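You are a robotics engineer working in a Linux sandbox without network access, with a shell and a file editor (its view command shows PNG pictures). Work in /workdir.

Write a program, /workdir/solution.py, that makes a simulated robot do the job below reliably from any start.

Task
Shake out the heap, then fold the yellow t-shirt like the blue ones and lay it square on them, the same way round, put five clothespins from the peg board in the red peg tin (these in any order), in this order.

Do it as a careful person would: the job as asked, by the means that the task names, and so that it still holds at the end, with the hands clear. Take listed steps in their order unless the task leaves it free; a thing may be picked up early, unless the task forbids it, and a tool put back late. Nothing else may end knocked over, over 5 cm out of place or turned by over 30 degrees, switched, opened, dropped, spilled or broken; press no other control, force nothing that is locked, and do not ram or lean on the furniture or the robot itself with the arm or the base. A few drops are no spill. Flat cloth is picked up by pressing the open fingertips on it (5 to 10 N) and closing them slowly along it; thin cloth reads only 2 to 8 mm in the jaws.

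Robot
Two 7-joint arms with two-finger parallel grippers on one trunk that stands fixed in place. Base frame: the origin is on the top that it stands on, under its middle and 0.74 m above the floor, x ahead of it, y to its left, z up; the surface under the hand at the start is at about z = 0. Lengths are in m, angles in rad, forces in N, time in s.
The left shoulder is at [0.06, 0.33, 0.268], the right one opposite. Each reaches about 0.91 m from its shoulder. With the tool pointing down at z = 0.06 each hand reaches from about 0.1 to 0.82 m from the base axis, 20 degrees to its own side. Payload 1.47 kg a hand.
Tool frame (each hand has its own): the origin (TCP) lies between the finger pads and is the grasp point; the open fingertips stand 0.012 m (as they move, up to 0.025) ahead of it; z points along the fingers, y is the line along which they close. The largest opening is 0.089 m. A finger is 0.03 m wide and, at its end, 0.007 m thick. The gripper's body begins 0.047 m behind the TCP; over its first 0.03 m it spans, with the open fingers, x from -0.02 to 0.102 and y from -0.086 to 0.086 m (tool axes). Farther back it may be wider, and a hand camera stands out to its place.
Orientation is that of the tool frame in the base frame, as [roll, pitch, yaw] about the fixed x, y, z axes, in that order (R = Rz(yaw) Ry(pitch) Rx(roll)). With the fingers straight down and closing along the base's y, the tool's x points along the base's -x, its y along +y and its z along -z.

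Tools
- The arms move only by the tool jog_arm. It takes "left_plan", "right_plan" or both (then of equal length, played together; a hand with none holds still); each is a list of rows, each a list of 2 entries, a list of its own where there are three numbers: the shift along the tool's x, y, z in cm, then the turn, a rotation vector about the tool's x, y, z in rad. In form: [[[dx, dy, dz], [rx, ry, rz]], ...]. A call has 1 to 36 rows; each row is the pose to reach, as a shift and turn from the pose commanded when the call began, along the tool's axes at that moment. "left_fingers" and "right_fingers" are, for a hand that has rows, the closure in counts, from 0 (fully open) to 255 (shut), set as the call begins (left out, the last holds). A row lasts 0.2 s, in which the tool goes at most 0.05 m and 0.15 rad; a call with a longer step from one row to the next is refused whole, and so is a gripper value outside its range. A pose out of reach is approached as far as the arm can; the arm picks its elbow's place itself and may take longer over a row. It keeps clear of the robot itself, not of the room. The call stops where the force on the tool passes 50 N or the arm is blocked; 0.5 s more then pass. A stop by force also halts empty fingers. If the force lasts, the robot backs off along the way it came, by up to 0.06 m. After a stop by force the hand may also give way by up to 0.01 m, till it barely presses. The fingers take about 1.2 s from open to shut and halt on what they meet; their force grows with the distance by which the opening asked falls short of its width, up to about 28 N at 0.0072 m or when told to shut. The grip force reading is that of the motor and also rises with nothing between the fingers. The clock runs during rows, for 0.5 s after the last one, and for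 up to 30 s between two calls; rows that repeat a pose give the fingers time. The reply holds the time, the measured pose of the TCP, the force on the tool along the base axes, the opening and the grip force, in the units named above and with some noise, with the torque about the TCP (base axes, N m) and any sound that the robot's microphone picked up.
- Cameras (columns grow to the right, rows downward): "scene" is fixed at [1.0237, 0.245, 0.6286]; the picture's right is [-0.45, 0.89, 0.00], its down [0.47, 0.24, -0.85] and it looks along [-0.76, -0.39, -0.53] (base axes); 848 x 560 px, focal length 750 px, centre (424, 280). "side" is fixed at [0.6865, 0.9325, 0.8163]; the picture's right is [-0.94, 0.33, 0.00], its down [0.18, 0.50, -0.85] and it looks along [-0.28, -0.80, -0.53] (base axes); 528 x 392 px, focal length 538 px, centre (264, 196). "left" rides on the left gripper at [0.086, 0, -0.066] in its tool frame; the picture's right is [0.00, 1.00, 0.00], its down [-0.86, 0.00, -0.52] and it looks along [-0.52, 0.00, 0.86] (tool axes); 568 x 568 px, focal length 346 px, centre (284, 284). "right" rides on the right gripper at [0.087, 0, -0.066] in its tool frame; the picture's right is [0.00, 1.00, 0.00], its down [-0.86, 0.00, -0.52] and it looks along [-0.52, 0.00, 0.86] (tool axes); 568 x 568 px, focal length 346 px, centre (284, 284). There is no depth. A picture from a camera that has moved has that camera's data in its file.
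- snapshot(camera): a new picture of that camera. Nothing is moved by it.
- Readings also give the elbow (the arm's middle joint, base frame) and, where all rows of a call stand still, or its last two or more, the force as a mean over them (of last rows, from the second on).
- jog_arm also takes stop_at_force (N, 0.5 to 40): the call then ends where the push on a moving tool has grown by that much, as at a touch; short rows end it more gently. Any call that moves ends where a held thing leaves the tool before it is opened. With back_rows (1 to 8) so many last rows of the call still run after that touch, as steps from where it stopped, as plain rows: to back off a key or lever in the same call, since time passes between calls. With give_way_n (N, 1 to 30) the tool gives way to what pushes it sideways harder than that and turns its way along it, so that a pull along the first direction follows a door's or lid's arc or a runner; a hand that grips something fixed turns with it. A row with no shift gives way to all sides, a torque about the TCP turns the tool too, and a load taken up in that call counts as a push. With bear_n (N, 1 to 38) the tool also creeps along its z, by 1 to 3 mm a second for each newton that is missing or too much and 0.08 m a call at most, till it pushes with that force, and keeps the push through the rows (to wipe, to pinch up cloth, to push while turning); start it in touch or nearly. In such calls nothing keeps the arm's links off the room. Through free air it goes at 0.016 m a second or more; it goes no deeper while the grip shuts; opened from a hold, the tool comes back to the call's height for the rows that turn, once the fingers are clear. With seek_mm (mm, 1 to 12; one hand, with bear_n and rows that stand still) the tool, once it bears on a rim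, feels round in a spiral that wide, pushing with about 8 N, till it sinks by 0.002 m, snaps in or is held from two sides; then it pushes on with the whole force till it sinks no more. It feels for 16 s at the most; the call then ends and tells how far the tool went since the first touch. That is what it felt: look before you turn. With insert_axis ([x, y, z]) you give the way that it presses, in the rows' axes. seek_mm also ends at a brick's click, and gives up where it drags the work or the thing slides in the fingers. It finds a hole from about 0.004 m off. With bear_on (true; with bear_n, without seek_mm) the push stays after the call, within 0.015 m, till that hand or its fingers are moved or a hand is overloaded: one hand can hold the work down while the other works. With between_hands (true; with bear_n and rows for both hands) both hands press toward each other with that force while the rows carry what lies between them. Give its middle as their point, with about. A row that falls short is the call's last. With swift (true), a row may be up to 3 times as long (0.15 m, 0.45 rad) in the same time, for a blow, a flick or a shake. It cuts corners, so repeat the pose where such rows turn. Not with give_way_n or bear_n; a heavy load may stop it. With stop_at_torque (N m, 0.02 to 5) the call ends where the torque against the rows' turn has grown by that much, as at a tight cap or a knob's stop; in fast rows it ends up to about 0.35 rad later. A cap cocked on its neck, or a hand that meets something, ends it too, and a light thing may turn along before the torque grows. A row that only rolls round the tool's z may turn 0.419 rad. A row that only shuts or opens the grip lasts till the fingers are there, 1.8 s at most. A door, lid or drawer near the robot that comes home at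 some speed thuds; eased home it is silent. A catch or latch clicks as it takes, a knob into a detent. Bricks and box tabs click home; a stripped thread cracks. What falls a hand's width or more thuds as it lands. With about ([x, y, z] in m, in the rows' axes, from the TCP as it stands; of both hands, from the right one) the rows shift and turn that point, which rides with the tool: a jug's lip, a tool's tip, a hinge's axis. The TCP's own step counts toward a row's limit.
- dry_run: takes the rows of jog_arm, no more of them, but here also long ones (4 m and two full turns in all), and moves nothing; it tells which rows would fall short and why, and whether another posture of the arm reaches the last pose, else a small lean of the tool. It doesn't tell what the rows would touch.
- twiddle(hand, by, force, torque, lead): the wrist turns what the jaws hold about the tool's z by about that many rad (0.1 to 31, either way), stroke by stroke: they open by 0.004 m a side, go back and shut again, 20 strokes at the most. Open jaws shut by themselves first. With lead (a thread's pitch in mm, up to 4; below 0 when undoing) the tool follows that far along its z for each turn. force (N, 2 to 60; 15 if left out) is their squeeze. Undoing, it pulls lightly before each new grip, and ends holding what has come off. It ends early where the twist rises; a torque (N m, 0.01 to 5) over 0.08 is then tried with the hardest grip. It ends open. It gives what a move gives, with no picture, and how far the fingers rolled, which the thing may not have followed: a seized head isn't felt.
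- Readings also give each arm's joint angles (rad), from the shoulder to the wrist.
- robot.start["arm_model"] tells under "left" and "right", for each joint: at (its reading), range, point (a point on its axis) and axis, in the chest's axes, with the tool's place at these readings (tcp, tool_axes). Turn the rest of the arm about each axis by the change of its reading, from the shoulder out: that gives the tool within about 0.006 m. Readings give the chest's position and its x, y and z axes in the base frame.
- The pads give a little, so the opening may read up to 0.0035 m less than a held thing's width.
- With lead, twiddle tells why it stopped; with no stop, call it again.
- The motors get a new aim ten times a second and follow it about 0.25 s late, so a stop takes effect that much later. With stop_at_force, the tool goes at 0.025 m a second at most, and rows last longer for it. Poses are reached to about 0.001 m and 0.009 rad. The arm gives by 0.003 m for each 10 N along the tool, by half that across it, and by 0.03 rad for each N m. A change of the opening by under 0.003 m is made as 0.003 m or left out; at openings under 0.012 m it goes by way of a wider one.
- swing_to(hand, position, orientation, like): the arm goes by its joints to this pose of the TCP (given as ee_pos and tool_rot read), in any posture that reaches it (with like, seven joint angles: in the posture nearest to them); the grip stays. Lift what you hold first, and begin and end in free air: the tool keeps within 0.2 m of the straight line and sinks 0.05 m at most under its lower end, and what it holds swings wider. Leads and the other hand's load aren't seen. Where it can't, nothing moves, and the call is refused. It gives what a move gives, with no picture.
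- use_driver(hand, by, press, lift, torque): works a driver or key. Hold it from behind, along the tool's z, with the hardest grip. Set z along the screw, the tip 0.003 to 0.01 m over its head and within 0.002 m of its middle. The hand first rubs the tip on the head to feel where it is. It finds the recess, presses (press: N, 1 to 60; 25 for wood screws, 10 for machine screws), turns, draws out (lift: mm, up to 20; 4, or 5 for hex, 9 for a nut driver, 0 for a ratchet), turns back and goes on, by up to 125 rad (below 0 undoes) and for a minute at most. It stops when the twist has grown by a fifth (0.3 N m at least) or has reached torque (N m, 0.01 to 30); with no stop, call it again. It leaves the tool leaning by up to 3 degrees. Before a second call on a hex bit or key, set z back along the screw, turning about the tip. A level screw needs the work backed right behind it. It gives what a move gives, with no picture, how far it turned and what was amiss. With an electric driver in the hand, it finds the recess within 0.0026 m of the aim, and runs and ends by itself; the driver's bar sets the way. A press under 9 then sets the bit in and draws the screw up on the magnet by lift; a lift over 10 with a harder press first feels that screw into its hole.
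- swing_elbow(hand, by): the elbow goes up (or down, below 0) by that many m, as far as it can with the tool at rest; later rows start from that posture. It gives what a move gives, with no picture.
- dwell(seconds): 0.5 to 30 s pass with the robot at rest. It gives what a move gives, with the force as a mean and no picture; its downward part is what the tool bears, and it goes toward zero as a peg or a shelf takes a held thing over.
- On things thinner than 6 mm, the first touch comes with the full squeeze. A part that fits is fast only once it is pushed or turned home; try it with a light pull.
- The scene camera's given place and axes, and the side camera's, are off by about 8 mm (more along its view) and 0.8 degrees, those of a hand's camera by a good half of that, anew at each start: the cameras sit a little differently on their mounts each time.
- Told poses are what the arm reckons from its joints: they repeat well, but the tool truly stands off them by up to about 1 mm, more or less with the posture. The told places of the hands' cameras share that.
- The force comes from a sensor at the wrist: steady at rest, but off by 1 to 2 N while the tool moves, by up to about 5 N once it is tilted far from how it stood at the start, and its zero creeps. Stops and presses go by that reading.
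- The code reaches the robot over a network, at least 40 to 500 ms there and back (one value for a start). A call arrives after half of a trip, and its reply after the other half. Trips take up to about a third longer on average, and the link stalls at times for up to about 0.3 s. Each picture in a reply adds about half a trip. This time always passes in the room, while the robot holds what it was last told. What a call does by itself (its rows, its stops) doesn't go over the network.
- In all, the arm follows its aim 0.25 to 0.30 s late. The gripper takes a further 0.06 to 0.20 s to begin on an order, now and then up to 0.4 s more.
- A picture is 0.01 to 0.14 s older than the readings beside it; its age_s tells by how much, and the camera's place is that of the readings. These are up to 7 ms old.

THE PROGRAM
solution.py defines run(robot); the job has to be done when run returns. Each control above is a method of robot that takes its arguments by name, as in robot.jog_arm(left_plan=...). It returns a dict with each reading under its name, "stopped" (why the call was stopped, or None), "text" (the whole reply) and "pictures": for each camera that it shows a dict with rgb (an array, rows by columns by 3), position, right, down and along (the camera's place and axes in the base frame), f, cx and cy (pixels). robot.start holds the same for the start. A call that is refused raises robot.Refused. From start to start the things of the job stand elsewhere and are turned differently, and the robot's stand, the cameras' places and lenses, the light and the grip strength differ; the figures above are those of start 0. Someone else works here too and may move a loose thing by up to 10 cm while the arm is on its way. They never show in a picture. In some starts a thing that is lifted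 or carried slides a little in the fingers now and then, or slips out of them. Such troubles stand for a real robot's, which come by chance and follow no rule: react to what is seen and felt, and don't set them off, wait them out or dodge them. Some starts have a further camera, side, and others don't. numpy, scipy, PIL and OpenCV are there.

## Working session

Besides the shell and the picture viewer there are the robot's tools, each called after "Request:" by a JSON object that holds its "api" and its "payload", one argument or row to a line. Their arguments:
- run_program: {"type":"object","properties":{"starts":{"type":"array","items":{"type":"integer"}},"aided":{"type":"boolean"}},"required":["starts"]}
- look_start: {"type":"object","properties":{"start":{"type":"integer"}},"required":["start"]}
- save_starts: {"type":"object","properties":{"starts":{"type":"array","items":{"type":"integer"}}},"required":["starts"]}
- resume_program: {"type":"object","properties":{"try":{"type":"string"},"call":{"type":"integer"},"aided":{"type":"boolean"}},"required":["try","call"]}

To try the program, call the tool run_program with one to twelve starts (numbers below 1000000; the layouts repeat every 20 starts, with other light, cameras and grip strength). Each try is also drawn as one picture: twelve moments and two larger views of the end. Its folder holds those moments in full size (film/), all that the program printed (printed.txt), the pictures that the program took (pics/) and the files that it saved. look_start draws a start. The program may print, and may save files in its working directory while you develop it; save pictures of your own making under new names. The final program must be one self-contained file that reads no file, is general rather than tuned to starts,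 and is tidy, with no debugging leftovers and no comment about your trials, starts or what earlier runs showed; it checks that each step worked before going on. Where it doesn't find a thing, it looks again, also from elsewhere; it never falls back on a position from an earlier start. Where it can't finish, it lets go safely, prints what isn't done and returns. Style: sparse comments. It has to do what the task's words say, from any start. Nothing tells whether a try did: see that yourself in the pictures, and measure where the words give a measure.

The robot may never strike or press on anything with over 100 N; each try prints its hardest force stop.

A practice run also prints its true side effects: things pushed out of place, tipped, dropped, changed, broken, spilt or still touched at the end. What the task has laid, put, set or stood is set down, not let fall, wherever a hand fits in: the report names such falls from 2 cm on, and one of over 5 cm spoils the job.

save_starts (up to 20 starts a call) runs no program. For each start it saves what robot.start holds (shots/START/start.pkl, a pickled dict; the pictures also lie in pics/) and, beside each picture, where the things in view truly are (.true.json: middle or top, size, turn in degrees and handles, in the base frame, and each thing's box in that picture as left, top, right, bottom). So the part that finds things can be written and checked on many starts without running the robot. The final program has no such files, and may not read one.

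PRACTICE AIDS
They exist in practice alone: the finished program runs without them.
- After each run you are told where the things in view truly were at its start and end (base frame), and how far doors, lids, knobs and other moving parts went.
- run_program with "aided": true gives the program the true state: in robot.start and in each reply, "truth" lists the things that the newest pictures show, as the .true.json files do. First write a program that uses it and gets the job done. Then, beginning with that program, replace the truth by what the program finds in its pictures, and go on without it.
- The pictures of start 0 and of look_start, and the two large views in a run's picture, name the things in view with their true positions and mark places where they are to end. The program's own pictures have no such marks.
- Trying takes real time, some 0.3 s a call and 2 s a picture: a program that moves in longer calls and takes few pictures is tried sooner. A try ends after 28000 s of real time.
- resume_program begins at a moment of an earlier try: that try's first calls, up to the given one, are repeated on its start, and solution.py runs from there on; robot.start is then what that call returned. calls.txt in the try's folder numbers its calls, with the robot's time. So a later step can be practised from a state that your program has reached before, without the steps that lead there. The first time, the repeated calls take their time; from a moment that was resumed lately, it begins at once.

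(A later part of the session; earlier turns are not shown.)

```bash
cd /workdir/dev && cat job.py | head -420
```

```text
LOOK, HANG, HANG_Z = np.array([0.35, 0.18]), np.array([0.45, 0.17]), 0.54
PARK = (np.array([0.28, -0.3, 0.3]), down(0.2))
SIDE = {"left": -1, "right": 1}


class Hands:
    """Looking at the shirt, pinching it and letting it go."""

    def __init__(self, bot):
        self.bot = bot
        self.room = Room([bot.base[h][:2] for h in HANDS] + [np.zeros(2)])

    def survey(self):
        b = self.bot
        b.go({"left": [([0.4, 0.16, 0.4], down())], "right": [([0.4, -0.25, 0.35], down(0.3))]}, step=0.09)
        b.swing("right", PARK)
        b.swing("left", over(LOOK, 0.6))
        self.room.update(b.calibrate("left", LOOK + [0.05, 0], 0.58, -np.pi / 2))

    def picture(self, xy=LOOK, z=0.6):
        b = self.bot
        b.go({"left": [b.above("left", 0.13), over(xy, z)], "right": [b.above("right", 0.13), PARK]}, step=0.12, fingers={h: WIDE for h in HANDS}, hold=1)
        pic = b.snap("left")
        self.room.update(pic)
        return pic

    def look(self, xy=LOOK, z=0.004):
        places, best = [xy, [0.45, 0.42], [0.45, -0.02]], None
        for _ in range(3):
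            cloth = Cloth(self.picture(places.pop(0)), z)
            if cloth.found and (cloth.whole or best is not None):
                return cloth if best is None or cloth.area > best.area else best
            if cloth.found:
                best = cloth
                places.insert(0, np.clip(cloth.centre - [0.06, 0], [0.3, -0.02], [0.5, 0.5]))
        if best is None:
            raise Mishap("the yellow shirt is not in view")
        return best

    def crowding(self, pose, opening):
        """How deep the hand, in this pose, would stand in other things or in the table."""
        p, R = pose
        rings = ((tip(opening), 0.008), (0.0, 0.017), (-0.024, 0.026))
        fingers = [[x, s * (opening / 2 + out), z] for z, out in rings for x in (-0.017, 0.017) for s in (1, -1)]
        body = [[x, s * y, -0.047] for x, y in ((-0.02, 0.086), (0.02, 0.086), (0.06, 0.04), (0.102, 0.04)) for s in (1, -1)]
        pts = p + np.array(fingers + body) @ R.T
        depth = np.minimum(0.006 - sample(self.room.to_thing, pts), TIN_TOP + 0.005 - pts[:, 2])
        return max(0, depth.max(), 0.015 - pts[len(fingers):, 2].min(), 0.1 - sample(self.room.posts, pts).min(),
                   -sample(self.room.to_edge, pts[:4]).min())

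    def grip(self, h, edge, inward, inset=0.038, width=0.045, extra=None, twists=(0, 0.5, -0.5, 1.0, -1.0, np.pi / 2), pitch=0.0):
        """The best way to pinch the cloth at a point of its edge. The inner finger stays put while the other gathers."""
        b, options = self.bot, []
        for twist in twists:
            axis = turn2(twist) @ inward
            for deeper in (0, 0.012, 0.025, 0.04):
                xy = edge + (max(inset - width / 2, 0.018 * abs(np.sin(twist))) + deeper) * inward
                shift = axis * width / 2 * np.cos(twist)
                az = b.azimuth(h, xy)
                for s in (1, -1):
                    yaw = az + wrap(heading(axis) + s * np.pi / 2 - az)
                    pose = b.tips_at(h, xy, 0.003, yaw, width, True, pitch)
                    g = SimpleNamespace(h=h, xy=xy, shift=shift, at=xy + shift, axis=axis, inward=inward, yaw=yaw, width=width, pitch=pitch, twist=twist)
                    g.cost = (0.25 * abs(twist) + 15 * deeper + 0.7 * norm(split(pose[1])[1]) + 0.05 * abs(yaw - az) + 4 * max(0, abs(yaw - az) - 2.3)
                              + 300 * self.crowding(pose, width) + 5 * (not b.reaches(h, *pose)) + (extra(g) if extra else 0))
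                    options.append(g)
        return min(options, key=lambda g: g.cost)

    def pinch(self, *grips, z=0.01):
        b, hands = self.bot, [g.h for g in grips]
        log('pinch', [(g.h, g.xy, round(g.yaw, 2), round(g.twist, 2), round(g.cost, 2)) for g in grips])  # DBG
        if max(g.cost for g in grips) > 3:
            raise Mishap("no room to pinch the shirt there")
        spot = lambda g, height: b.tips_at(g.h, g.xy, height, g.yaw, g.width, True, g.pitch)
        b.go({g.h: [b.above(g.h, 0.12), spot(g, 0.11), spot(g, z + 0.05)] for g in grips}, step=0.1, fingers={g.h: g.width for g in grips}, hold=1)
        b.tare()
        b.go({g.h: [spot(g, z)] for g in grips}, step=0.03)
        level = b.bear(hands, 7)
        b.play({g.h: [(b.cmd[g.h][0] + np.r_[g.shift, 0] * t, b.cmd[g.h][1]) for t in (0.4, 0.8, 1, 1)] for g in grips}, {h: 0 for h in hands}, bear_n=level)
        if not all(b.holds(h) for h in hands):
            raise Mishap("the pinch caught no cloth")

    def release(self, sweeps, opening=0.026, length=0.036):
        """Open a little and brush the gathered cloth out; sweeps gives each hand's direction."""
        b, ways = self.bot, {}
        b.set_fingers(sweeps, opening)
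        for h, d in sweeps.items():
            p, R = b.cmd[h]
            ends = [p + np.r_[d, 0] * length * t - [0, 0, 0.002] for t in (1, 0.6, 0.3)]
            end = next((q for q in ends if self.crowding((q, R), opening) == 0), p)
            ways[h] = [(end, R), (end + [0, 0, 0.04], R)]
        b.go(ways, step=0.025)

    def let_go(self):
        """After a mishap: lower what is still held, open, and rise."""
        b = self.bot
        for _ in range(3):
            try:
                high = [h for h in HANDS if b.holds(h) and b.cmd[h][0][2] > 0.15]
                if len(high) == 1:
                    h, other = high[0], HANDS[high[0] == "left"]
                    clear = PARK if other == "right" else over([0.42, 0.5], 0.5)
                    b.go({other: [b.above(other, 0.13), clear]}, step=0.09, fingers={other: 0.04})
                    b.go({h: [b.tips_at(h, [0.52, 0.17], b.cmd[h][0][2], 0.0), b.tips_at(h, [0.27, 0.14], 0.07, 0.0)]})
                elif high:
                    b.go({h: [(np.r_[b.cmd[h][0][:2], 0.12], b.cmd[h][1])] for h in high})
                shut = [h for h in HANDS if b.asked[h] < 0.02]
                if shut:
                    b.set_fingers(shut, 0.03)
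                b.go({h: [b.above(h, 0.16)] for h in HANDS})
                return
            except Mishap:
                b.asked = {h: 0.01 for h in HANDS}


class Spreader:
    """From a heap to a shirt that lies flat on its chest, its collar away from the robot."""

    def __init__(self, hands):
        self.hands, self.bot, self.room = hands, hands.bot, hands.room
        self.rng = np.random.default_rng(0)

    def run(self):
        last, laid, relaid, hems = None, None, 0, 0
        for _ in range(18):
            try:
                cloth = self.hands.look()
                fit = Fit(cloth, flat=True)
                flat = fit.score > 0.82 and cloth.area > 0.115
                fit = fit if flat else Fit(cloth)
                known = fit.score > 0.83 and cloth.area > 0.066
                hem = (laid and cloth.hem(*laid, r=0.06)) or (known and cloth.hem(*fit.keys[:2]))
                corners = [cloth.corner(k, unit(k - cloth.centre), 0.05) for k in fit.keys[::-1]] if known else [None] * 4
                ends, face_up = cloth.ends(), area(cloth.motif) > 0.0006
                log('STATE', last, 'flat', flat, 'score', round(fit.score, 2), 'area', round(cloth.area, 3), 'hem', hem, 'corners', corners, 'len', round(norm(ends[0] - ends[1]), 3), 'up', face_up, tee())  # DBG
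                before, last, laid = last, None, None
                if flat and hem and not face_up and fit.up[0] > 0.7:
                    frame = shirt_frame(cloth, fit)
                    if self.ready(cloth, frame, relaid):
                        return cloth, frame
                    relaid += 1
                hems = hems + 1 if hem and hems < 5 else 0
                if hems:
                    laid = self.by_hem(cloth, *hem)
                elif all(c is not None for c in corners[:2]) and norm(corners[0] - corners[1]) > 0.26 and before != "sleeves":
                    last = "sleeves"
                    self.by_ends(cloth, *corners[:2])
                elif before == "tip" and norm(ends[0] - ends[1]) > 0.42:
                    last = "ends"
                    self.by_ends(cloth, *ends)
                else:
                    far = [max(ends, key=lambda p: p[0])] if before == "tip" else []
                    self.by_tip(cloth, far + [c for c in corners if c is not None] + cloth.tips())
                    last = "tip"
            except Mishap as mishap:
                log('MISHAP', mishap)  # DBG
                self.hands.let_go()
        raise Mishap("the shirt could not be spread out")

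    def ready(self, cloth, frame, relaid):
        u, v = frame.uv(cloth.edge).T
        sleeves = min(np.max(k * u[v > 0.2]) for k in (1, -1))
        reach = norm(frame.xy(0.075, 0.37) - self.bot.base["right"][:2])
        log('ready', 'sleeves', round(sleeves, 3), 'length', round(frame.l, 3), 'width', round(frame.w, 3), 'reach', round(reach, 3))  # DBG
        slack = 0.01 * relaid
        return sleeves > 0.185 - slack and frame.l > 0.395 - slack and frame.w > 0.28 - slack and reach < 0.73

    def site(self, shape, span, turns, reach=(), best=0.0, room=0.05):
        """Where to lay a shape, given from the line between the hands, with the most room round it."""
        x, y, a = (m.reshape(-1, 1, 1) for m in np.meshgrid(np.arange(0.16, 0.46, 0.01), np.arange(0.0, 0.36, 0.01), turns))
        o, v, u = np.dstack([x, y]), np.dstack([np.cos(a), np.sin(a)]), np.dstack([np.sin(a), -np.cos(a)])
        at = lambda pts: o + np.array(pts)[:, :1] * u + np.array(pts)[:, 1:] * v
        rim = np.vstack([shape + (np.roll(shape, 1, 0) - shape) * t for t in (0, 0.25, 0.5, 0.75)])
        grips = at([[s * span / 2, 0] for s in (-1, 1)])
        clear = np.min([sample(self.room.to_thing, at(rim)).min(1), sample(self.room.to_thing, at(rim * [1, 1.08])).min(1) + 0.02,
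                        sample(self.room.to_edge, at(rim)).min(1) + 0.03, sample(self.room.to_thing, grips).min(1) - 0.045], 0)
        score = np.minimum(clear, room) - 0.02 * abs(a.ravel() - best) - np.maximum(0.19 - sample(self.room.posts, grips).min(1), 0)
        score -= 0.01 * norm(at([shape.mean(0)])[:, 0] - HANG)
        for h, point in reach:
            r = norm(at([point])[:, 0] - self.bot.base[h][:2])
            score -= 0.25 * np.maximum(0.23 - r, 0) + 0.6 * np.maximum(r - 0.67, 0)
        k = np.argmax(score)
        log('site', o[k, 0], round(a[k, 0, 0], 2), 'clear', round(clear[k], 3), 'score', round(score[k], 3))  # DBG
        return Box(o[k, 0], v[k, 0], 0, 0)

    def shake(self, hands):
        b = self.bot
        b.play({h: [(b.cmd[h][0] - [0, 0, drop], b.cmd[h][1]) for drop in (0.1, 0.1, 0, 0) * 2] for h in hands}, swift=True)

    def by_tip(self, cloth, tips):
        """Lift by one corner, shake, and lay the shirt out as a rope, whose two ends are true corners."""
        b, h = self.bot, "left"
        grips = [self.hands.grip(h, p, cloth.inward(p)) for p in tips[:6] or [cloth.edge[0]]]
        g = min(enumerate(grips), key=lambda kg: kg[1].cost + 0.2 * kg[0] + self.rng.uniform(0, 0.3) + 3 * (kg[1].xy[1] < -0.08))[1]
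        self.hands.pinch(g)
        shape = np.array([[0.03, -0.03], [0.09, 0.25], [0.08, 0.5], [-0.08, 0.5], [-0.09, 0.25], [-0.03, -0.03]])
        site = self.site(shape, 0, np.arange(-0.4, 0.6, 0.1), [(h, (0, 0)), (h, (0, 0.5))], best=0.3, room=0.07)
        yaw = site.yaw + np.pi / 2 * np.sign(g.yaw - b.azimuth(h, g.xy))
        b.go({h: [b.above(h, 0.2), b.tips_at(h, [0.55, 0.2], 0.65, yaw)]}, step=0.08)
        self.shake([h])
        if not b.holds(h):
            raise Mishap("the shirt slipped")
        b.go({h: [b.tips_at(h, site.xy(0, 0.56), 0.53, yaw), b.tips_at(h, site.xy(0, 0.28), 0.28, yaw), b.tips_at(h, site.c, 0.02, yaw)]}, step=0.06)
        self.hands.release({h: -site.v})

    def hang(self, points, inwards):
        """Pinch two points, lift them, draw the cloth between them taut and shake it."""
        b = self.bot
        order = (0, 1) if (points[0] - points[1]) @ [0.6, 1] > 0 else (1, 0)
        (p, q), inwards = [points[k] for k in order], [inwards[k] for k in order]
        a0, grips = heading(p - q) - np.pi / 2, []
        for h, here, there, inward in zip(HANDS, (p, q), (q, p), inwards):
            def aloft(g, toward=unit(there - here)):
                return g.yaw - a0 + wrap(heading(toward) - heading(g.inward))

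            def extra(g, toward=unit(there - here)):
                facing = max(turn2(g.yaw)[:, 0] @ toward, SIDE[g.h] * np.sin(aloft(g)))
                return 2 * max(0, abs(aloft(g) - b.azimuth(g.h, HANG - [0.1, SIDE[g.h] * 0.2])) - 2.2) + 2 * max(0, facing - 0.4) * (norm(p - q) < 0.38)

            grips.append(self.hands.grip(h, here, inward, extra=extra))
            grips[-1].aloft = aloft(grips[-1])
        self.hands.pinch(*grips)
        self.grips, self.span = grips, norm(grips[0].at - grips[1].at) - 0.015
        mid = (grips[0].at + grips[1].at) / 2
        lift = {g.h: [b.tips_at(g.h, g.at, 0.11, g.yaw)] for g in grips}
        rest = self.path([((mid + HANG) / 2, a0 / 2, 0.36), (HANG, 0, HANG_Z)])
        b.go({h: lift[h] + rest[h] for h in HANDS}, step=0.07, hold=2)
        pull = lambda: (b.force("right")[1] - b.force("left")[1]) / 2
        slack = pull()
        while pull() - slack < 1.5:
            self.span += 0.022
            if self.span > 0.54 or not all(b.holds(h) for h in HANDS):
                raise Mishap("the shirt slipped")
            b.go(self.path([(HANG, 0, HANG_Z)]), hold=2)
        log('stretched', round(self.span, 3), round(pull() - slack, 2), 'slack', round(slack, 2), 'from', round(norm(grips[0].at - grips[1].at), 3))  # DBG
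        self.span -= (pull() - slack - 0.8) / 200
        b.go(self.path([(HANG, 0, HANG_Z)]))
        self.shake(HANDS)

    def path(self, stations):
        return {g.h: [self.bot.tips_at(g.h, xy - turn2(a)[:, 1] * SIDE[g.h] * self.span / 2, z, g.aloft + a) for xy, a, z in stations] for g in self.grips}

    def lay(self, site, stations):
        self.bot.go(self.path([(site.xy(0, v), site.yaw, z) for v, z in stations]), step=0.055)
        self.hands.release({h: SIDE[h] * site.u for h in HANDS})

    def by_ends(self, cloth, p, q):
        self.hang((p, q), (cloth.inward(p), cloth.inward(q)))
        w = self.span / 2
        shape = np.array([[w + 0.03, -0.02], [w + 0.03, 0.03], [0.17, 0.1], [0.17, 0.33]])
        reach = [("left", (-w, 0)), ("right", (w, 0)), ("right", (0.15, 0.3))]
        self.lay(self.site(np.vstack([shape, shape[::-1] * [-1, 1]]), self.span, np.arange(-0.5, 0.21, 0.07), reach), [(0.44, 0.39), (0.22, 0.2), (0, 0.016)])

    def by_hem(self, cloth, p, q):
        """Lay the shirt out from its hem. If its chest would end on top, set the hem down crosswise for the hands to change places."""
        along = unit(q - p)
        inside = np.array([along[1], -along[0]])
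        inside *= 0.02 * np.sign(inside @ (cloth.centre - p))
        self.hang((p + inside, q + inside), (along, -along))
        w = self.span / 2
        reach = [("left", (-w, 0)), ("right", (w, 0))]
        if motif_shows(self.bot.snap("scene"), HANG, HANG_Z):
            shape = np.array([[0.19, -0.03], [0.2, 0.25], [-0.2, 0.25], [-0.19, -0.03]])
            site = self.site(shape, self.span, [1.45, 1.57], reach + [("right", (w, 0.1))], best=1.5)
            self.lay(site, [(0.08, 0.44), (0.2, 0.26), (0, 0.016)])
            return site.xy(-0.15, -0.02), site.xy(0.15, -0.02)
        site = self.site(SHAPE - [0, 0.02], self.span, np.arange(-0.45, 0.21, 0.05), reach + [("right", (0.075, 0.35))], best=-0.1)
        self.lay(site, [(0.47, 0.45), (0.24, 0.23), (0, 0.016)])


class Folder:
    """Folds the flat shirt: both sides in, then the collar half over the hem half."""

    def __init__(self, hands, pile):
        self.hands, self.bot, self.pile = hands, hands.bot, pile

    def run(self, cloth, frame):
        for k in (-1, 1):
            cloth = self.fold_side(cloth, frame, k)
        self.fold_in_half(cloth, frame)

    def fold_side(self, cloth, frame, k):
        half = self.pile.w / 2
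        level = frame.uv(self.outermost(cloth, frame, k, True))[1]
        for sleeve in (False, True):
            for _ in range(3):
                edge = self.outermost(cloth, frame, k, sleeve)
                u, v = frame.uv(edge)
                log('side', k, sleeve, round(u, 3), round(v, 3))  # DBG
                if k * u < half + 0.028:
                    break
                land = frame.xy(2 * k * (half + P['Ws']) - u, max(v, level) + P['dv']) if sleeve else frame.xy(2 * k * (half + P['Wh']) - u, v)
                try:
                    self.fold_over(edge, land, -k * frame.u, 0.022 if sleeve else 0.016)
                except Mishap as mishap:
                    log('MISHAP', mishap)  # DBG
                    self.hands.let_go()
                cloth = self.hands.look()
            else:
                raise Mishap("a side of the shirt would not fold")
        return cloth

    @staticmethod
    def outermost(cloth, frame, k, sleeve):
        u, v = frame.uv(cloth.edge).T
        return cloth.edge[np.argmax(np.where(v > 0.2, k * u + P['sv'] * v, -1) if sleeve else np.where(abs(v - P['hv']) < 0.004, k * u, -1))]

    def fold_over(self, edge, land, inward, low):
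        b, h = self.bot, "left"
        g = self.hands.grip(h, edge, inward, inset=0.028, width=0.042)
        self.hands.pinch(g)
        p = g.at
        q = land + (p - edge) - 2 * ((p - edge) @ inward) * inward
        rise = 0.45 * norm(q - p)
        b.go({h: [b.tips_at(h, p + (q - p) * t, z, g.yaw, level=True) for t, z in ((0.05, 0.02), (0.4, max(rise, 0.025)), (0.6, max(rise + 0.005, 0.025)), (1, low))]}, step=0.035)
        self.hands.release({h: inward * (abs(g.twist) < 0.6)})

    def fold_in_half(self, cloth, frame):
        b, grips, lands = self.bot, [], {}
        u, v = frame.uv(cloth.edge).T
        hem = np.median(v[(abs(u) < 0.06) & (v < 0.1)])
        line = (v.max() + hem - P['over']) / 2
        log('strip', [(round(u[abs(v - t) < 0.004].min(), 3), round(u[abs(v - t) < 0.004].max(), 3)) for t in np.arange(0.03, 0.37, 0.04)], 'hem', round(hem, 3), 'top', round(v.max(), 3), tee())  # DBG
        for h, k in SIDE.items():
            across = np.median(u[(k * u > 0.04) & (v > 0.28) & (v < 0.37)]) - k * 0.02
            across = k * max(k * across, 0.072)
            top = v[abs(u - across) < 0.004].max()
            outward = lambda g: 9 * (turn2(g.yaw)[:, 0] @ frame.u * k < 0) - 5 * (not b.reaches(h, *b.tips_at(h, g.xy, 0.003, g.yaw, g.width, True, g.pitch)))
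            grips.append(self.hands.grip(h, frame.xy(across, top), -frame.v, inset=P['hin'], width=0.045, extra=outward, twists=(0,), pitch=-0.15))
            su, sv = frame.uv(grips[-1].at)
            lands[h] = frame.xy(su, 2 * line - sv)
        apart = lambda g, xy, z: b.tips_at(g.h, xy + SIDE[g.h] * 0.1 * frame.u, z, g.yaw)
        b.go({g.h: [apart(g, g.xy - 0.05 * frame.v, 0.18)] for g in grips}, step=0.1)
        self.hands.pinch(*grips, z=0.018)
        rise = 0.45 * norm(grips[0].at - lands["left"])
        arc = ((0.03, 0.025), (0.42, rise), (0.55, rise), (1, 0.026))
        b.go({g.h: [b.tips_at(g.h, g.at + (lands[g.h] - g.at) * t, z, g.yaw, pitch=g.pitch) for t, z in arc] for g in grips}, step=0.033)
        self.hands.release({h: -frame.v for h in HANDS}, opening=0.03)
        b.go({g.h: [b.above(g.h, 0.13), apart(g, lands[g.h] + 0.1 * frame.v, 0.22)] for g in grips}, step=0.09)


class Stacker:
    """Slides the folded shirt to a corner of the pile and draws it up onto the pile by its own leading corner."""
    LAG = 0.165

    def __init__(self, hands):
        self.hands, self.bot, self.room = hands, hands.bot, hands.room

    def find_pile(self, guess=None):
        xy = np.array([0.5, 0.45]) if guess is None else guess.c
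        for other in ([0.4, 0.3], [0.5, 0.1], [0.35, 0.55], [0.5, 0.45]):
            pic = self.hands.picture(xy, 0.56)
            pile, mask = find_pile(pic), blue_mask(pic)[0]
            if pile and norm(pile.c - xy) < 0.06:
                log('pile', pile.c, round(np.degrees(pile.yaw), 1), round(pile.w, 3), round(pile.l, 3))  # DBG
                return pile
            xy = GRID[mask].mean(0) if mask.any() else other
        raise Mishap("the blue pile was not found")

    def packet(self, xy, like, z=0.018):
        cloth = self.hands.look([max(xy[0], 0.35), xy[1]], z)
        box = Box.snug(cloth.pts, like)
        outer = Box.round(cloth.mask, like)  # DBG
        log('packet', box.c, round(np.degrees(box.yaw), 1), 'size', round(box.w, 3), round(box.l, 3), 'outer', round(outer.w, 3), round(outer.l, 3), 'fill', round(cloth.area / box.w / box.l, 3), 'out', round(box.gap(cloth.edge).max(), 3), 'motif', round(area(cloth.motif), 4), tee())  # DBG
        return cloth, box

    def berth(self, pile, packet):
        """Where the packet should lie before it is drawn up."""
        u = (pile.w + packet.w) / 2 + 0.03
        for v in np.arange(-u * packet.l / packet.w, -0.1, 0.005):
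            box = Box(pile.xy(u, v), pile.v, packet.w, packet.l)
            if box.gap(self.bot.base["left"]) > 0.08 and norm(box.xy(0, 0.025) - self.bot.base["left"][:2]) > 0.21:
                break
        return box

    def slide(self, packet, goal):
        b, h = self.bot, "left"
        spot = lambda box, z: b.tips_at(h, box.xy(0, 0.025), z, box.yaw, WIDE, True)
        b.go({h: [spot(packet, 0.1), spot(packet, 0.07)]}, step=0.1, fingers={h: WIDE}, hold=1)
        b.tare()
        b.go({h: [spot(packet, 0.025)]}, step=0.03)
        level = b.bear([h], 5)
        b.go({h: [spot(goal, 0.025 + b.cmd[h][0][2] - spot(packet, 0.025)[0][2])]}, step=0.018, bear_n=level)
        b.go({h: [b.above(h, 0.09)]})

    def steer(self, start, end, angle, goal):
        """The waypoint by which a towed packet, trailing at this angle now, arrives trailing at the goal angle."""
        def miss(via, a=angle):
            for leg in (via - start, end - via):
                a = heading(leg) + 2 * np.arctan(np.tan(wrap(a - heading(leg)) / 2) * np.exp(-norm(leg) / self.LAG))
            return abs(wrap(a - goal))
        return min((end + turn2(goal) @ [-0.2, e] for e in np.arange(-0.05, 0.05, 0.001)), key=miss)

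    def tow(self, cloth, packet, pile):
        b, h = self.bot, "left"
        corner = cloth.edge[np.argmax(cloth.edge @ (packet.v - packet.u))]
        inward = unit(packet.c - corner)
        g = self.hands.grip(h, corner, inward, inset=0.045, width=0.06, twists=(0,))
        self.hands.pinch(g, z=0.02)
        turn = wrap(pile.yaw - packet.yaw)
        ahead = turn2(turn) @ -inward
        end = pile.xy(*packet.uv(g.at)) + P['long'] * ahead
        via = self.steer(g.at, end, heading(-inward), heading(ahead))
        log('tow', g.at, via, end, 'turn', round(turn, 3))  # DBG
        stations = ((g.at + 0.012 * unit(via - g.at), 0.035, 0), (g.at + 0.04 * unit(via - g.at), 0.066, 0.1), (via, 0.072, 0.5), (end - 0.04 * ahead, 0.068, 0.9), (end, 0.056, 1))
        b.go({h: [b.tips_at(h, xy, z, g.yaw + turn * t, level=True) for xy, z, t in stations]}, step=0.025)
        b.set_fingers([h], 0.04)
        b.go({h: [b.tips_at(h, end + s * ahead, z, g.yaw + turn, 0.04, True) for s, z in ((0.04, 0.062), (0.05, 0.12))]}, step=0.03)

    def run(self, frame, pile):
        cloth, packet = self.packet(frame.xy(0, 0.1), frame.v)
        for _ in range(3):
            goal = self.berth(pile, packet)
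            if norm(goal.c - packet.c) < 0.012 and abs(wrap(goal.yaw - packet.yaw)) < 0.08:
                break
            self.slide(packet, goal)
            cloth, packet = self.packet(goal.c, goal.v)
        self.tow(cloth, packet, pile)
```

```bash
cd /workdir/dev && cat find.py dbg.py main.py mk.sh lib.py st.py show.py; ls /workdir/runs | tr '\n' ' '; df -h /workdir | tail -1
```

```text
def camera_offset(a, b):
    """How far the first of two views from one place, turned about the vertical, puts things off."""
    views = []
    for pic in (a, b):
        rgb, ok = plan_view(pic, 0.0)
        g = np.log(rgb.astype(np.float32).sum(2) + 30)
        g = np.clip(cv2.GaussianBlur(g, (0, 0), 0.8) - cv2.GaussianBlur(g, (0, 0), 4), -0.06, 0.06)
        near = norm(GRID - pic["position"][:2]) < 0.45 * pic["position"][2]
        views.append(g * (ok & near))
    i, j = np.rint(cell(a["position"])).astype(int)
    A, B = (np.pad(v, 160)[i:i + 320, j:j + 320] for v in views)
    score = cv2.matchTemplate(B, A[20:-20, 20:-20], cv2.TM_CCOEFF_NORMED)
    fine = cv2.resize(score, None, fx=5, fy=5, interpolation=cv2.INTER_CUBIC)
    shift = ((np.array(np.unravel_index(np.argmax(fine), fine.shape)) + 0.5) / 5 - 20.5) * RES
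    offset = np.linalg.solve(turn2(heading(b["right"]) - heading(a["right"])) - np.eye(2), shift)
    return offset if score.max() > 0.4 else np.zeros(2)


class Box:
    """A rectangle on the table: centre, axis along its length, width, length."""

    def __init__(self, centre, axis, width, length):
        self.c, self.v, self.w, self.l = np.asarray(centre, float), unit(axis), width, length
        self.u = np.array([self.v[1], -self.v[0]])
        self.yaw = heading(self.v)

    @staticmethod
    def round(mask, like=None):
        c, (l, w), a = cv2.minAreaRect(outline(mask).astype(np.float32))
        v = turn2(np.radians(a))[:, 0]
        if (w > l) if like is None else abs(v @ like) < 0.707:
            v, w, l = np.array([-v[1], v[0]]), l, w
        return Box(c, v if like is None or v @ like > 0 else -v, w + RES, l + RES)

    @staticmethod
    def snug(pts, like):
        """The smallest rectangle round an area, leaving out small tabs."""
        boxes = []
        for a in np.radians(np.arange(-25, 25.1, 0.5)):
            box = Box([0, 0], turn2(a) @ like, 0, 0)
            low, high = np.percentile(box.uv(pts), [2, 98], axis=0)
            boxes.append(Box(box.xy(*(low + high) / 2), box.v, *(high - low) / 0.94))
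        return min(boxes, key=lambda box: box.w * box.l)

    def xy(self, u, v):
        return self.c + np.multiply.outer(u, self.u) + np.multiply.outer(v, self.v)

    def uv(self, p):
        return (np.asarray(p)[..., :2] - self.c) @ np.array([self.u, self.v]).T

    def gap(self, p):
        d = np.abs(self.uv(p)) - [self.w / 2, self.l / 2]
        return norm(np.maximum(d, 0)) + np.minimum(d.max(-1), 0)


def blue_mask(pic):
    _, red, warm, ok = tints(pic, PILE_TOP - 0.006)
    core = biggest(opened(ok & (warm < -0.74), 12))
    if area(core) < 0.008:
        return core & False, ok
    return ndi.binary_fill_holes(biggest(opened(ok & grown(core, 12) & (warm < 0.62 * np.median(warm[core])), 2))), ok


def find_pile(pic):
    """The top blue shirt, with its axis from the collar to the fold."""
    mask, ok = blue_mask(pic)
    if not whole(mask, ok):
        return None
    box = Box.round(mask)
    if not (0.15 < box.w < 0.23 and 0.19 < box.l < 0.27):
        return None
    u, v = box.uv(GRID[mask]).T
    notch = [np.max(s * v[abs(u) < 0.4 * box.w]) - np.max(s * v[abs(u) < 0.006]) for s in (1, -1)]
    return Box(box.c, box.v * (-1 if notch[0] > notch[1] else 1), box.w, box.l)


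def tin_mask(pic):
    _, red, warm, ok = tints(pic, TIN_TOP)
    mask = ndi.binary_fill_holes(biggest(closed(opened(ok & (red > 0.35), 1), 2)))
    return mask & (area(mask) > 0.006), ok


def find_tin(pic):
    mask, ok = tin_mask(pic)
    box = Box.round(mask) if whole(mask, ok) else None
    return box if box and 0.085 < box.w < 0.14 and 0.125 < box.l < 0.185 else None


def find_pegs(pic, z=0.02):
    """Clothespins: light wooden bars with shadow on both sides."""
    rgb, red, warm, ok = tints(pic, z)
    light = cv2.morphologyEx(np.log(rgb[..., :2].astype(np.float32).sum(2) + 20), cv2.MORPH_CLOSE, disc(1))
    wooden = (ok & (warm > -0.45) & (abs(red) < 0.3) & ~is_yellow(*chroma(rgb))).astype(np.float32)
    ticks = RES * np.arange(-28, 29)
    spots = np.dstack(np.meshgrid(ticks, ticks, indexing="ij"))
    best, angle = np.zeros((2, NX, NY), np.float32)

    def mean(field, box):
        kernel = np.clip(0.5 - box.gap(spots) / RES, 0, 1).astype(np.float32)
        return cv2.filter2D(field, -1, kernel / kernel.sum())

    for a in np.radians(np.arange(0, 180, 5)):
        bar = Box([0, 0], turn2(a)[:, 0], 0.011, 0.094)
        halves = [Box(bar.xy(0, v), bar.v, 0.011, 0.044) for v in (-0.024, 0.024)]
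        steps = [core - mean(light, Box(half.xy(u, 0), bar.v, 0.004, 0.044)) for half in halves for core in [mean(light, half)] for u in (-0.0125, 0.0125)]
        score = np.minimum(np.mean(steps, 0), 2.5 * np.min(steps, 0)) * (mean(wooden, bar) > 0.7)
        angle[score > best] = a
        best = np.maximum(best, score)
    pegs = []
    while best.max() > 0.12 and len(pegs) < 8:
        at = np.unravel_index(np.argmax(best), best.shape)
        peg = Box(GRID[at], turn2(angle[at])[:, 0], PEG, 0.096)
        peg.c = GRID[(peg.gap(GRID) < 0) & (best > 0.9 * best[at])].mean(0)
        peg.score = best[at]  # DBG
        best[Box(peg.c, peg.v, 0.03, 0.18).gap(GRID) < 0] = 0
        pegs.append(peg)
    return pegs


def shirt_frame(cloth, fit):
    """The flat shirt's own axes, from the middle of its hem toward its collar."""
    frame = Box(fit.keys[:2].mean(0), fit.up, 0, 0)
    for _ in range(3):
        u, v = frame.uv(cloth.edge).T
        sides = [np.median(u[(v > 0.04) & (v < 0.2) & (k * u > 0.06)]) for k in (1, -1)]
        neck = np.mean([cloth.edge[np.argmax(np.where((k * u > 0.02) & (k * u < 0.08), v, -1))] for k in (1, -1)], 0)
        waist = frame.xy(np.mean(sides), 0.12)
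        hem = waist + unit(neck - waist) * (np.median(v[(abs(u) < 0.12) & (v < 0.1)]) - 0.12)
        frame = Box(hem, neck - waist, sides[0] - sides[1], norm(neck - hem))
    return frame


def motif_shows(pic, xy, z):
    """Whether this camera sees the motif on a shirt that hangs from its hem."""
    across, drop = np.meshgrid(np.arange(-0.07, 0.07, 0.003), np.arange(0.17, 0.34, 0.003))
    u, v = project(pic, np.dstack([xy[0] + 0 * drop, xy[1] + across, z - drop])).astype(np.float32).transpose(2, 0, 1)
    rg, gb = chroma(cv2.remap(pic["rgb"], u, v, cv2.INTER_LINEAR))
    log('motif', round((rg > np.median(rg) + 0.4).mean(), 3), 'yellow', round(is_yellow(rg, gb).mean(), 2))  # DBG
    return (rg > np.median(rg) + 0.4).mean() > 0.04
MODEL = {'arm_model': {'left': {'at': [0.70023, -0.29915, 0.11676, 1.93208, 0.03456, 1.50744, -2.33263], 'range': [[-3.05433, 3.05433], [-2.02458, 2.05949], [-3.05433, 3.05433], [-0.05236, 3.15905], [-3.05433, 3.05433], [-1.65806, 3.10669], [-3.05433, 3.05433]], 'point': [[0.06, 0.33, 0.0], [0.06, 0.33, 0.0], [-0.006, 0.3856, 0.28], [0.0281, 0.3489, 0.2954], [0.2654, 0.096, 0.3508], [0.2654, 0.096, 0.3508], [0.3178, 0.041, 0.2537]], 'axis': [[0.0, 0.0, -1.0], [0.6443, 0.7647, 0.0], [0.2254, -0.1899, -0.9556], [0.7251, 0.6878, 0.0343], [-0.6884, 0.7225, 0.064], [0.724, 0.6898, -0.0001], [0.0006, -0.0004, 1.0]], 'slides': [False, False, False, False, False, False, False], 'tcp': [0.3177, 0.041, 0.1039], 'tool_axes': [[-1.0, 0.0007, 0.0006], [0.0007, 1.0, 0.0004], [-0.0006, 0.0004, -1.0]]}, 'right': {'at': [1.21876, -0.91857, -0.6737, 2.25758, -0.52081, 1.66539, -2.42863], 'range': [[-3.05433, 3.05433], [-2.02458, 2.05949], [-3.05433, 3.05433], [-0.05236, 3.15905], [-3.05433, 3.05433], [-1.65806, 3.10669], [-3.05433, 3.05433]], 'point': [[0.06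, -0.33, 0.0], [0.06, -0.33, 0.0], [-0.0203, -0.5486, 0.1779], [0.019, -0.5365, 0.2105], [0.2974, -0.347, 0.3101], [0.2974, -0.347, 0.3101], [0.3549, -0.2972, 0.2131]], 'axis': [[0.0, 0.0, 1.0], [-0.9387, 0.3448, 0.0], [-0.2741, -0.746, 0.6069], [-0.603, 0.6249, 0.4959], [0.7531, 0.6509, 0.0955], [-0.654, 0.7565, 0.0006], [0.0004, 0.0012, -1.0]], 'slides': [False, False, False, False, False, False, False], 'tcp': [0.3549, -0.297, 0.0633], 'tool_axes': [[-1.0, 0.0001, -0.0004], [0.0001, 1.0, 0.0012], [0.0004, 0.0012, -1.0]]}}, 'chest axes': [[1.0, -0.0002, 0.0], [0.0002, 1.0, 0.0], [0.0, 0.0, 1.0]], 'chest position': [-0.0001, 0.0001, 0.2681]}
np.set_printoptions(precision=3, suppress=True, linewidth=220)


def log(*a):
    with open('log.txt', 'a') as f:
        print(*[str(v).replace('np.float64', '').replace('np.float32', '').replace('array', '') for v in a], file=f)


class Log:
    def __init__(self, robot):
        self._r, self.start, self.Refused, self._t0, self._n = robot, robot.start, robot.Refused, time.time(), 0
        self.truth = robot.start.get('truth', [])
        Log.me = self

    def __getattr__(self, name):
        fn = getattr(self._r, name)

        def call(**kw):
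            try:
                r = fn(**kw)
            except self.Refused as e:
                self._n += 1
                log('REFUSED', name, e)
                raise
            self._n += 1
            self.truth = r.get('truth', self.truth)
            s = f"[{self._n}] {name} real={time.time() - self._t0:.0f} t={r.get('time_s')} "
            s += ' '.join(f'{k}={len(v) if k.endswith("plan") else v}' for k, v in kw.items() if k not in ('position', 'orientation', 'like', 'about'))
            if r.get('stopped'):
                s += ' STOP:' + str(r['stopped'])
            for h in HANDS:
                if (h + '_plan' in kw or kw.get('hand') == h) and h + '_ee_pos' in r:
                    s += f"\n      {h[0]} p={r[h + '_ee_pos']} o={r[h + '_opening']} F={r[h + '_wrist_force']} q={r[h + '_joint angles']} ez={r[h + '_elbow'][2]}"
            extra = [l for l in r['text'].split('\n') if not l.startswith(('left_', 'right_', 'chest', 'time_s', 'taken', 'left joints', 'right joints'))]
            if extra:
                s += '\n      ' + ' | '.join(extra)
            log(s)
            return r
        return call

    def tee(self):
        return next((t for t in self.truth if 'yellow' in t['name']), None)


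def tee():
    t = Log.me.tee()
    return '' if t is None else f"\n   TRUE c={t['centre']} own={t['own_corners']} neck={t['neck']} top={t['top_z']} corners={t['corners']}"


P = dict(Ws=-0.004, Wh=0.006, dv=0.01, sv=0.1, hv=0.04, over=0.045, hin=0.028, long=0.0)


def run(robot):
    robot = Log(robot)  # DBG
    bot = Bot(robot)
    hands = Hands(bot)
    stacker = Stacker(hands)
    try:
        hands.survey()
        pile = stacker.find_pile()
        cloth, frame = Spreader(hands).run()
        log('FOLD')  # DBG
        Folder(hands, pile).run(cloth, frame)
        stacker.run(frame, pile)
    except Mishap as mishap:
        print(mishap)
        hands.let_go()
#!/bin/bash
cd /workdir/dev; cat base.py kin.py see.py model.py find.py dbg.py job.py "$@" > ../solution.py; python3 -m py_compile ../solution.py; date
exec(open('/workdir/dev/view.py').read())
for _f in ('kin','see','model','find','layouts'): exec(open(f'/workdir/dev/{_f}.py').read())
np.set_printoptions(precision=3, suppress=True, linewidth=200)
def loadp(f, pose=None):
    p = load(f)
    if pose is None:
        A = np.array([[0,1,0],[-0.855,0,-0.519],[-0.519,0,0.855]]); R = np.array([p['right'],p['down'],p['along']]).T @ A
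        pose = p['position'] - R @ [0.086,0,-0.066], R
    p['fingers'] = finger_mask(p, *pose, 0.089); return p
def pv(im): return np.ascontiguousarray(im[::-1, ::-1])
def px(p): return np.rint(cell(p)[...,::-1]).astype(np.int32)
def drawbox(im,B,col=(255,0,255)): cv2.polylines(im,[px(B.xy(np.array([1,1,-1,-1])*B.w/2,np.array([1,-1,-1,1])*B.l/2))],True,col,1)
# st.py runprefix [starts]: plan views of the looks, labelled with the state
exec(open('/workdir/dev/lib.py').read())
import re
rows=[]; pre=sys.argv[1]; N=int(os.environ.get('N',10)); F=int(os.environ.get('F',0))
rs=[f'{pre}_start{s}' for s in sys.argv[2:]] or sorted((os.path.basename(r) for r in glob.glob(f'/workdir/runs/{pre}_*')),key=lambda r:int(r.split('start')[1]))
for r in rs:
    ims=[]
    for f in pics(r,'left')[3:]:
        p=load(f)
        if p['along'][2]<-0.95 and p['position'][1]<0.4: ims.append(label(ortho(p,x=(0.1,0.72),y=(-0.12,0.56),res=0.00035*N),r[9:]+' '+os.path.basename(f).split('_')[0]))
    if ims[F:F+N]: rows.append(ims[F:F+N])
tile(rows)
exec(open('/workdir/dev/view.py').read())
# show.py run [run...]: plan views of the look pictures, raw views of the rest
import sys
rows=[]
for r in sys.argv[1:]:
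    ims=[]
    for f in pics(r):
        p=load(f); n=os.path.basename(f)[:-4]
        if p['along'][2]<-0.95 and p['position'][2]>0.3: im=ortho(p,x=(0.12,0.76),y=(-0.08,0.7),res=0.0018)
        else: im=cv2.resize(p['rgb'],None,fx=333/p['rgb'].shape[0],fy=333/p['rgb'].shape[0],interpolation=cv2.INTER_AREA)
        ims.append(label(im,r[4:]+' '+n))
    rows+=[ims[i:i+4] for i in range(0,len(ims),4)]
tile(rows)
002_start13 003_start12 004_start10 004_start12 004_start2 004_start3 005_start12 005_start2 005_start3 006_start1 006_start10 006_start12 006_start14 006_start19 006_start2 006_start3 006_start7 007_start19 008_start14 009_start19 010_start19 011_start19 012_start1 012_start2 012_start20 012_start3 012_start4 012_start5 012_start6 012_start7 012_start8 012_start9 013_start0 013_start10 013_start11 013_start12 013_start13 013_start14 013_start15 013_start16 013_start17 013_start18 013_start19 014_start19 015_start0 015_start1 015_start10 015_start11 015_start2 015_start3 015_start4 015_start5 015_start6 015_start7 015_start8 015_start9 /dev/vda        252G  2.2G   79G   3% /
```

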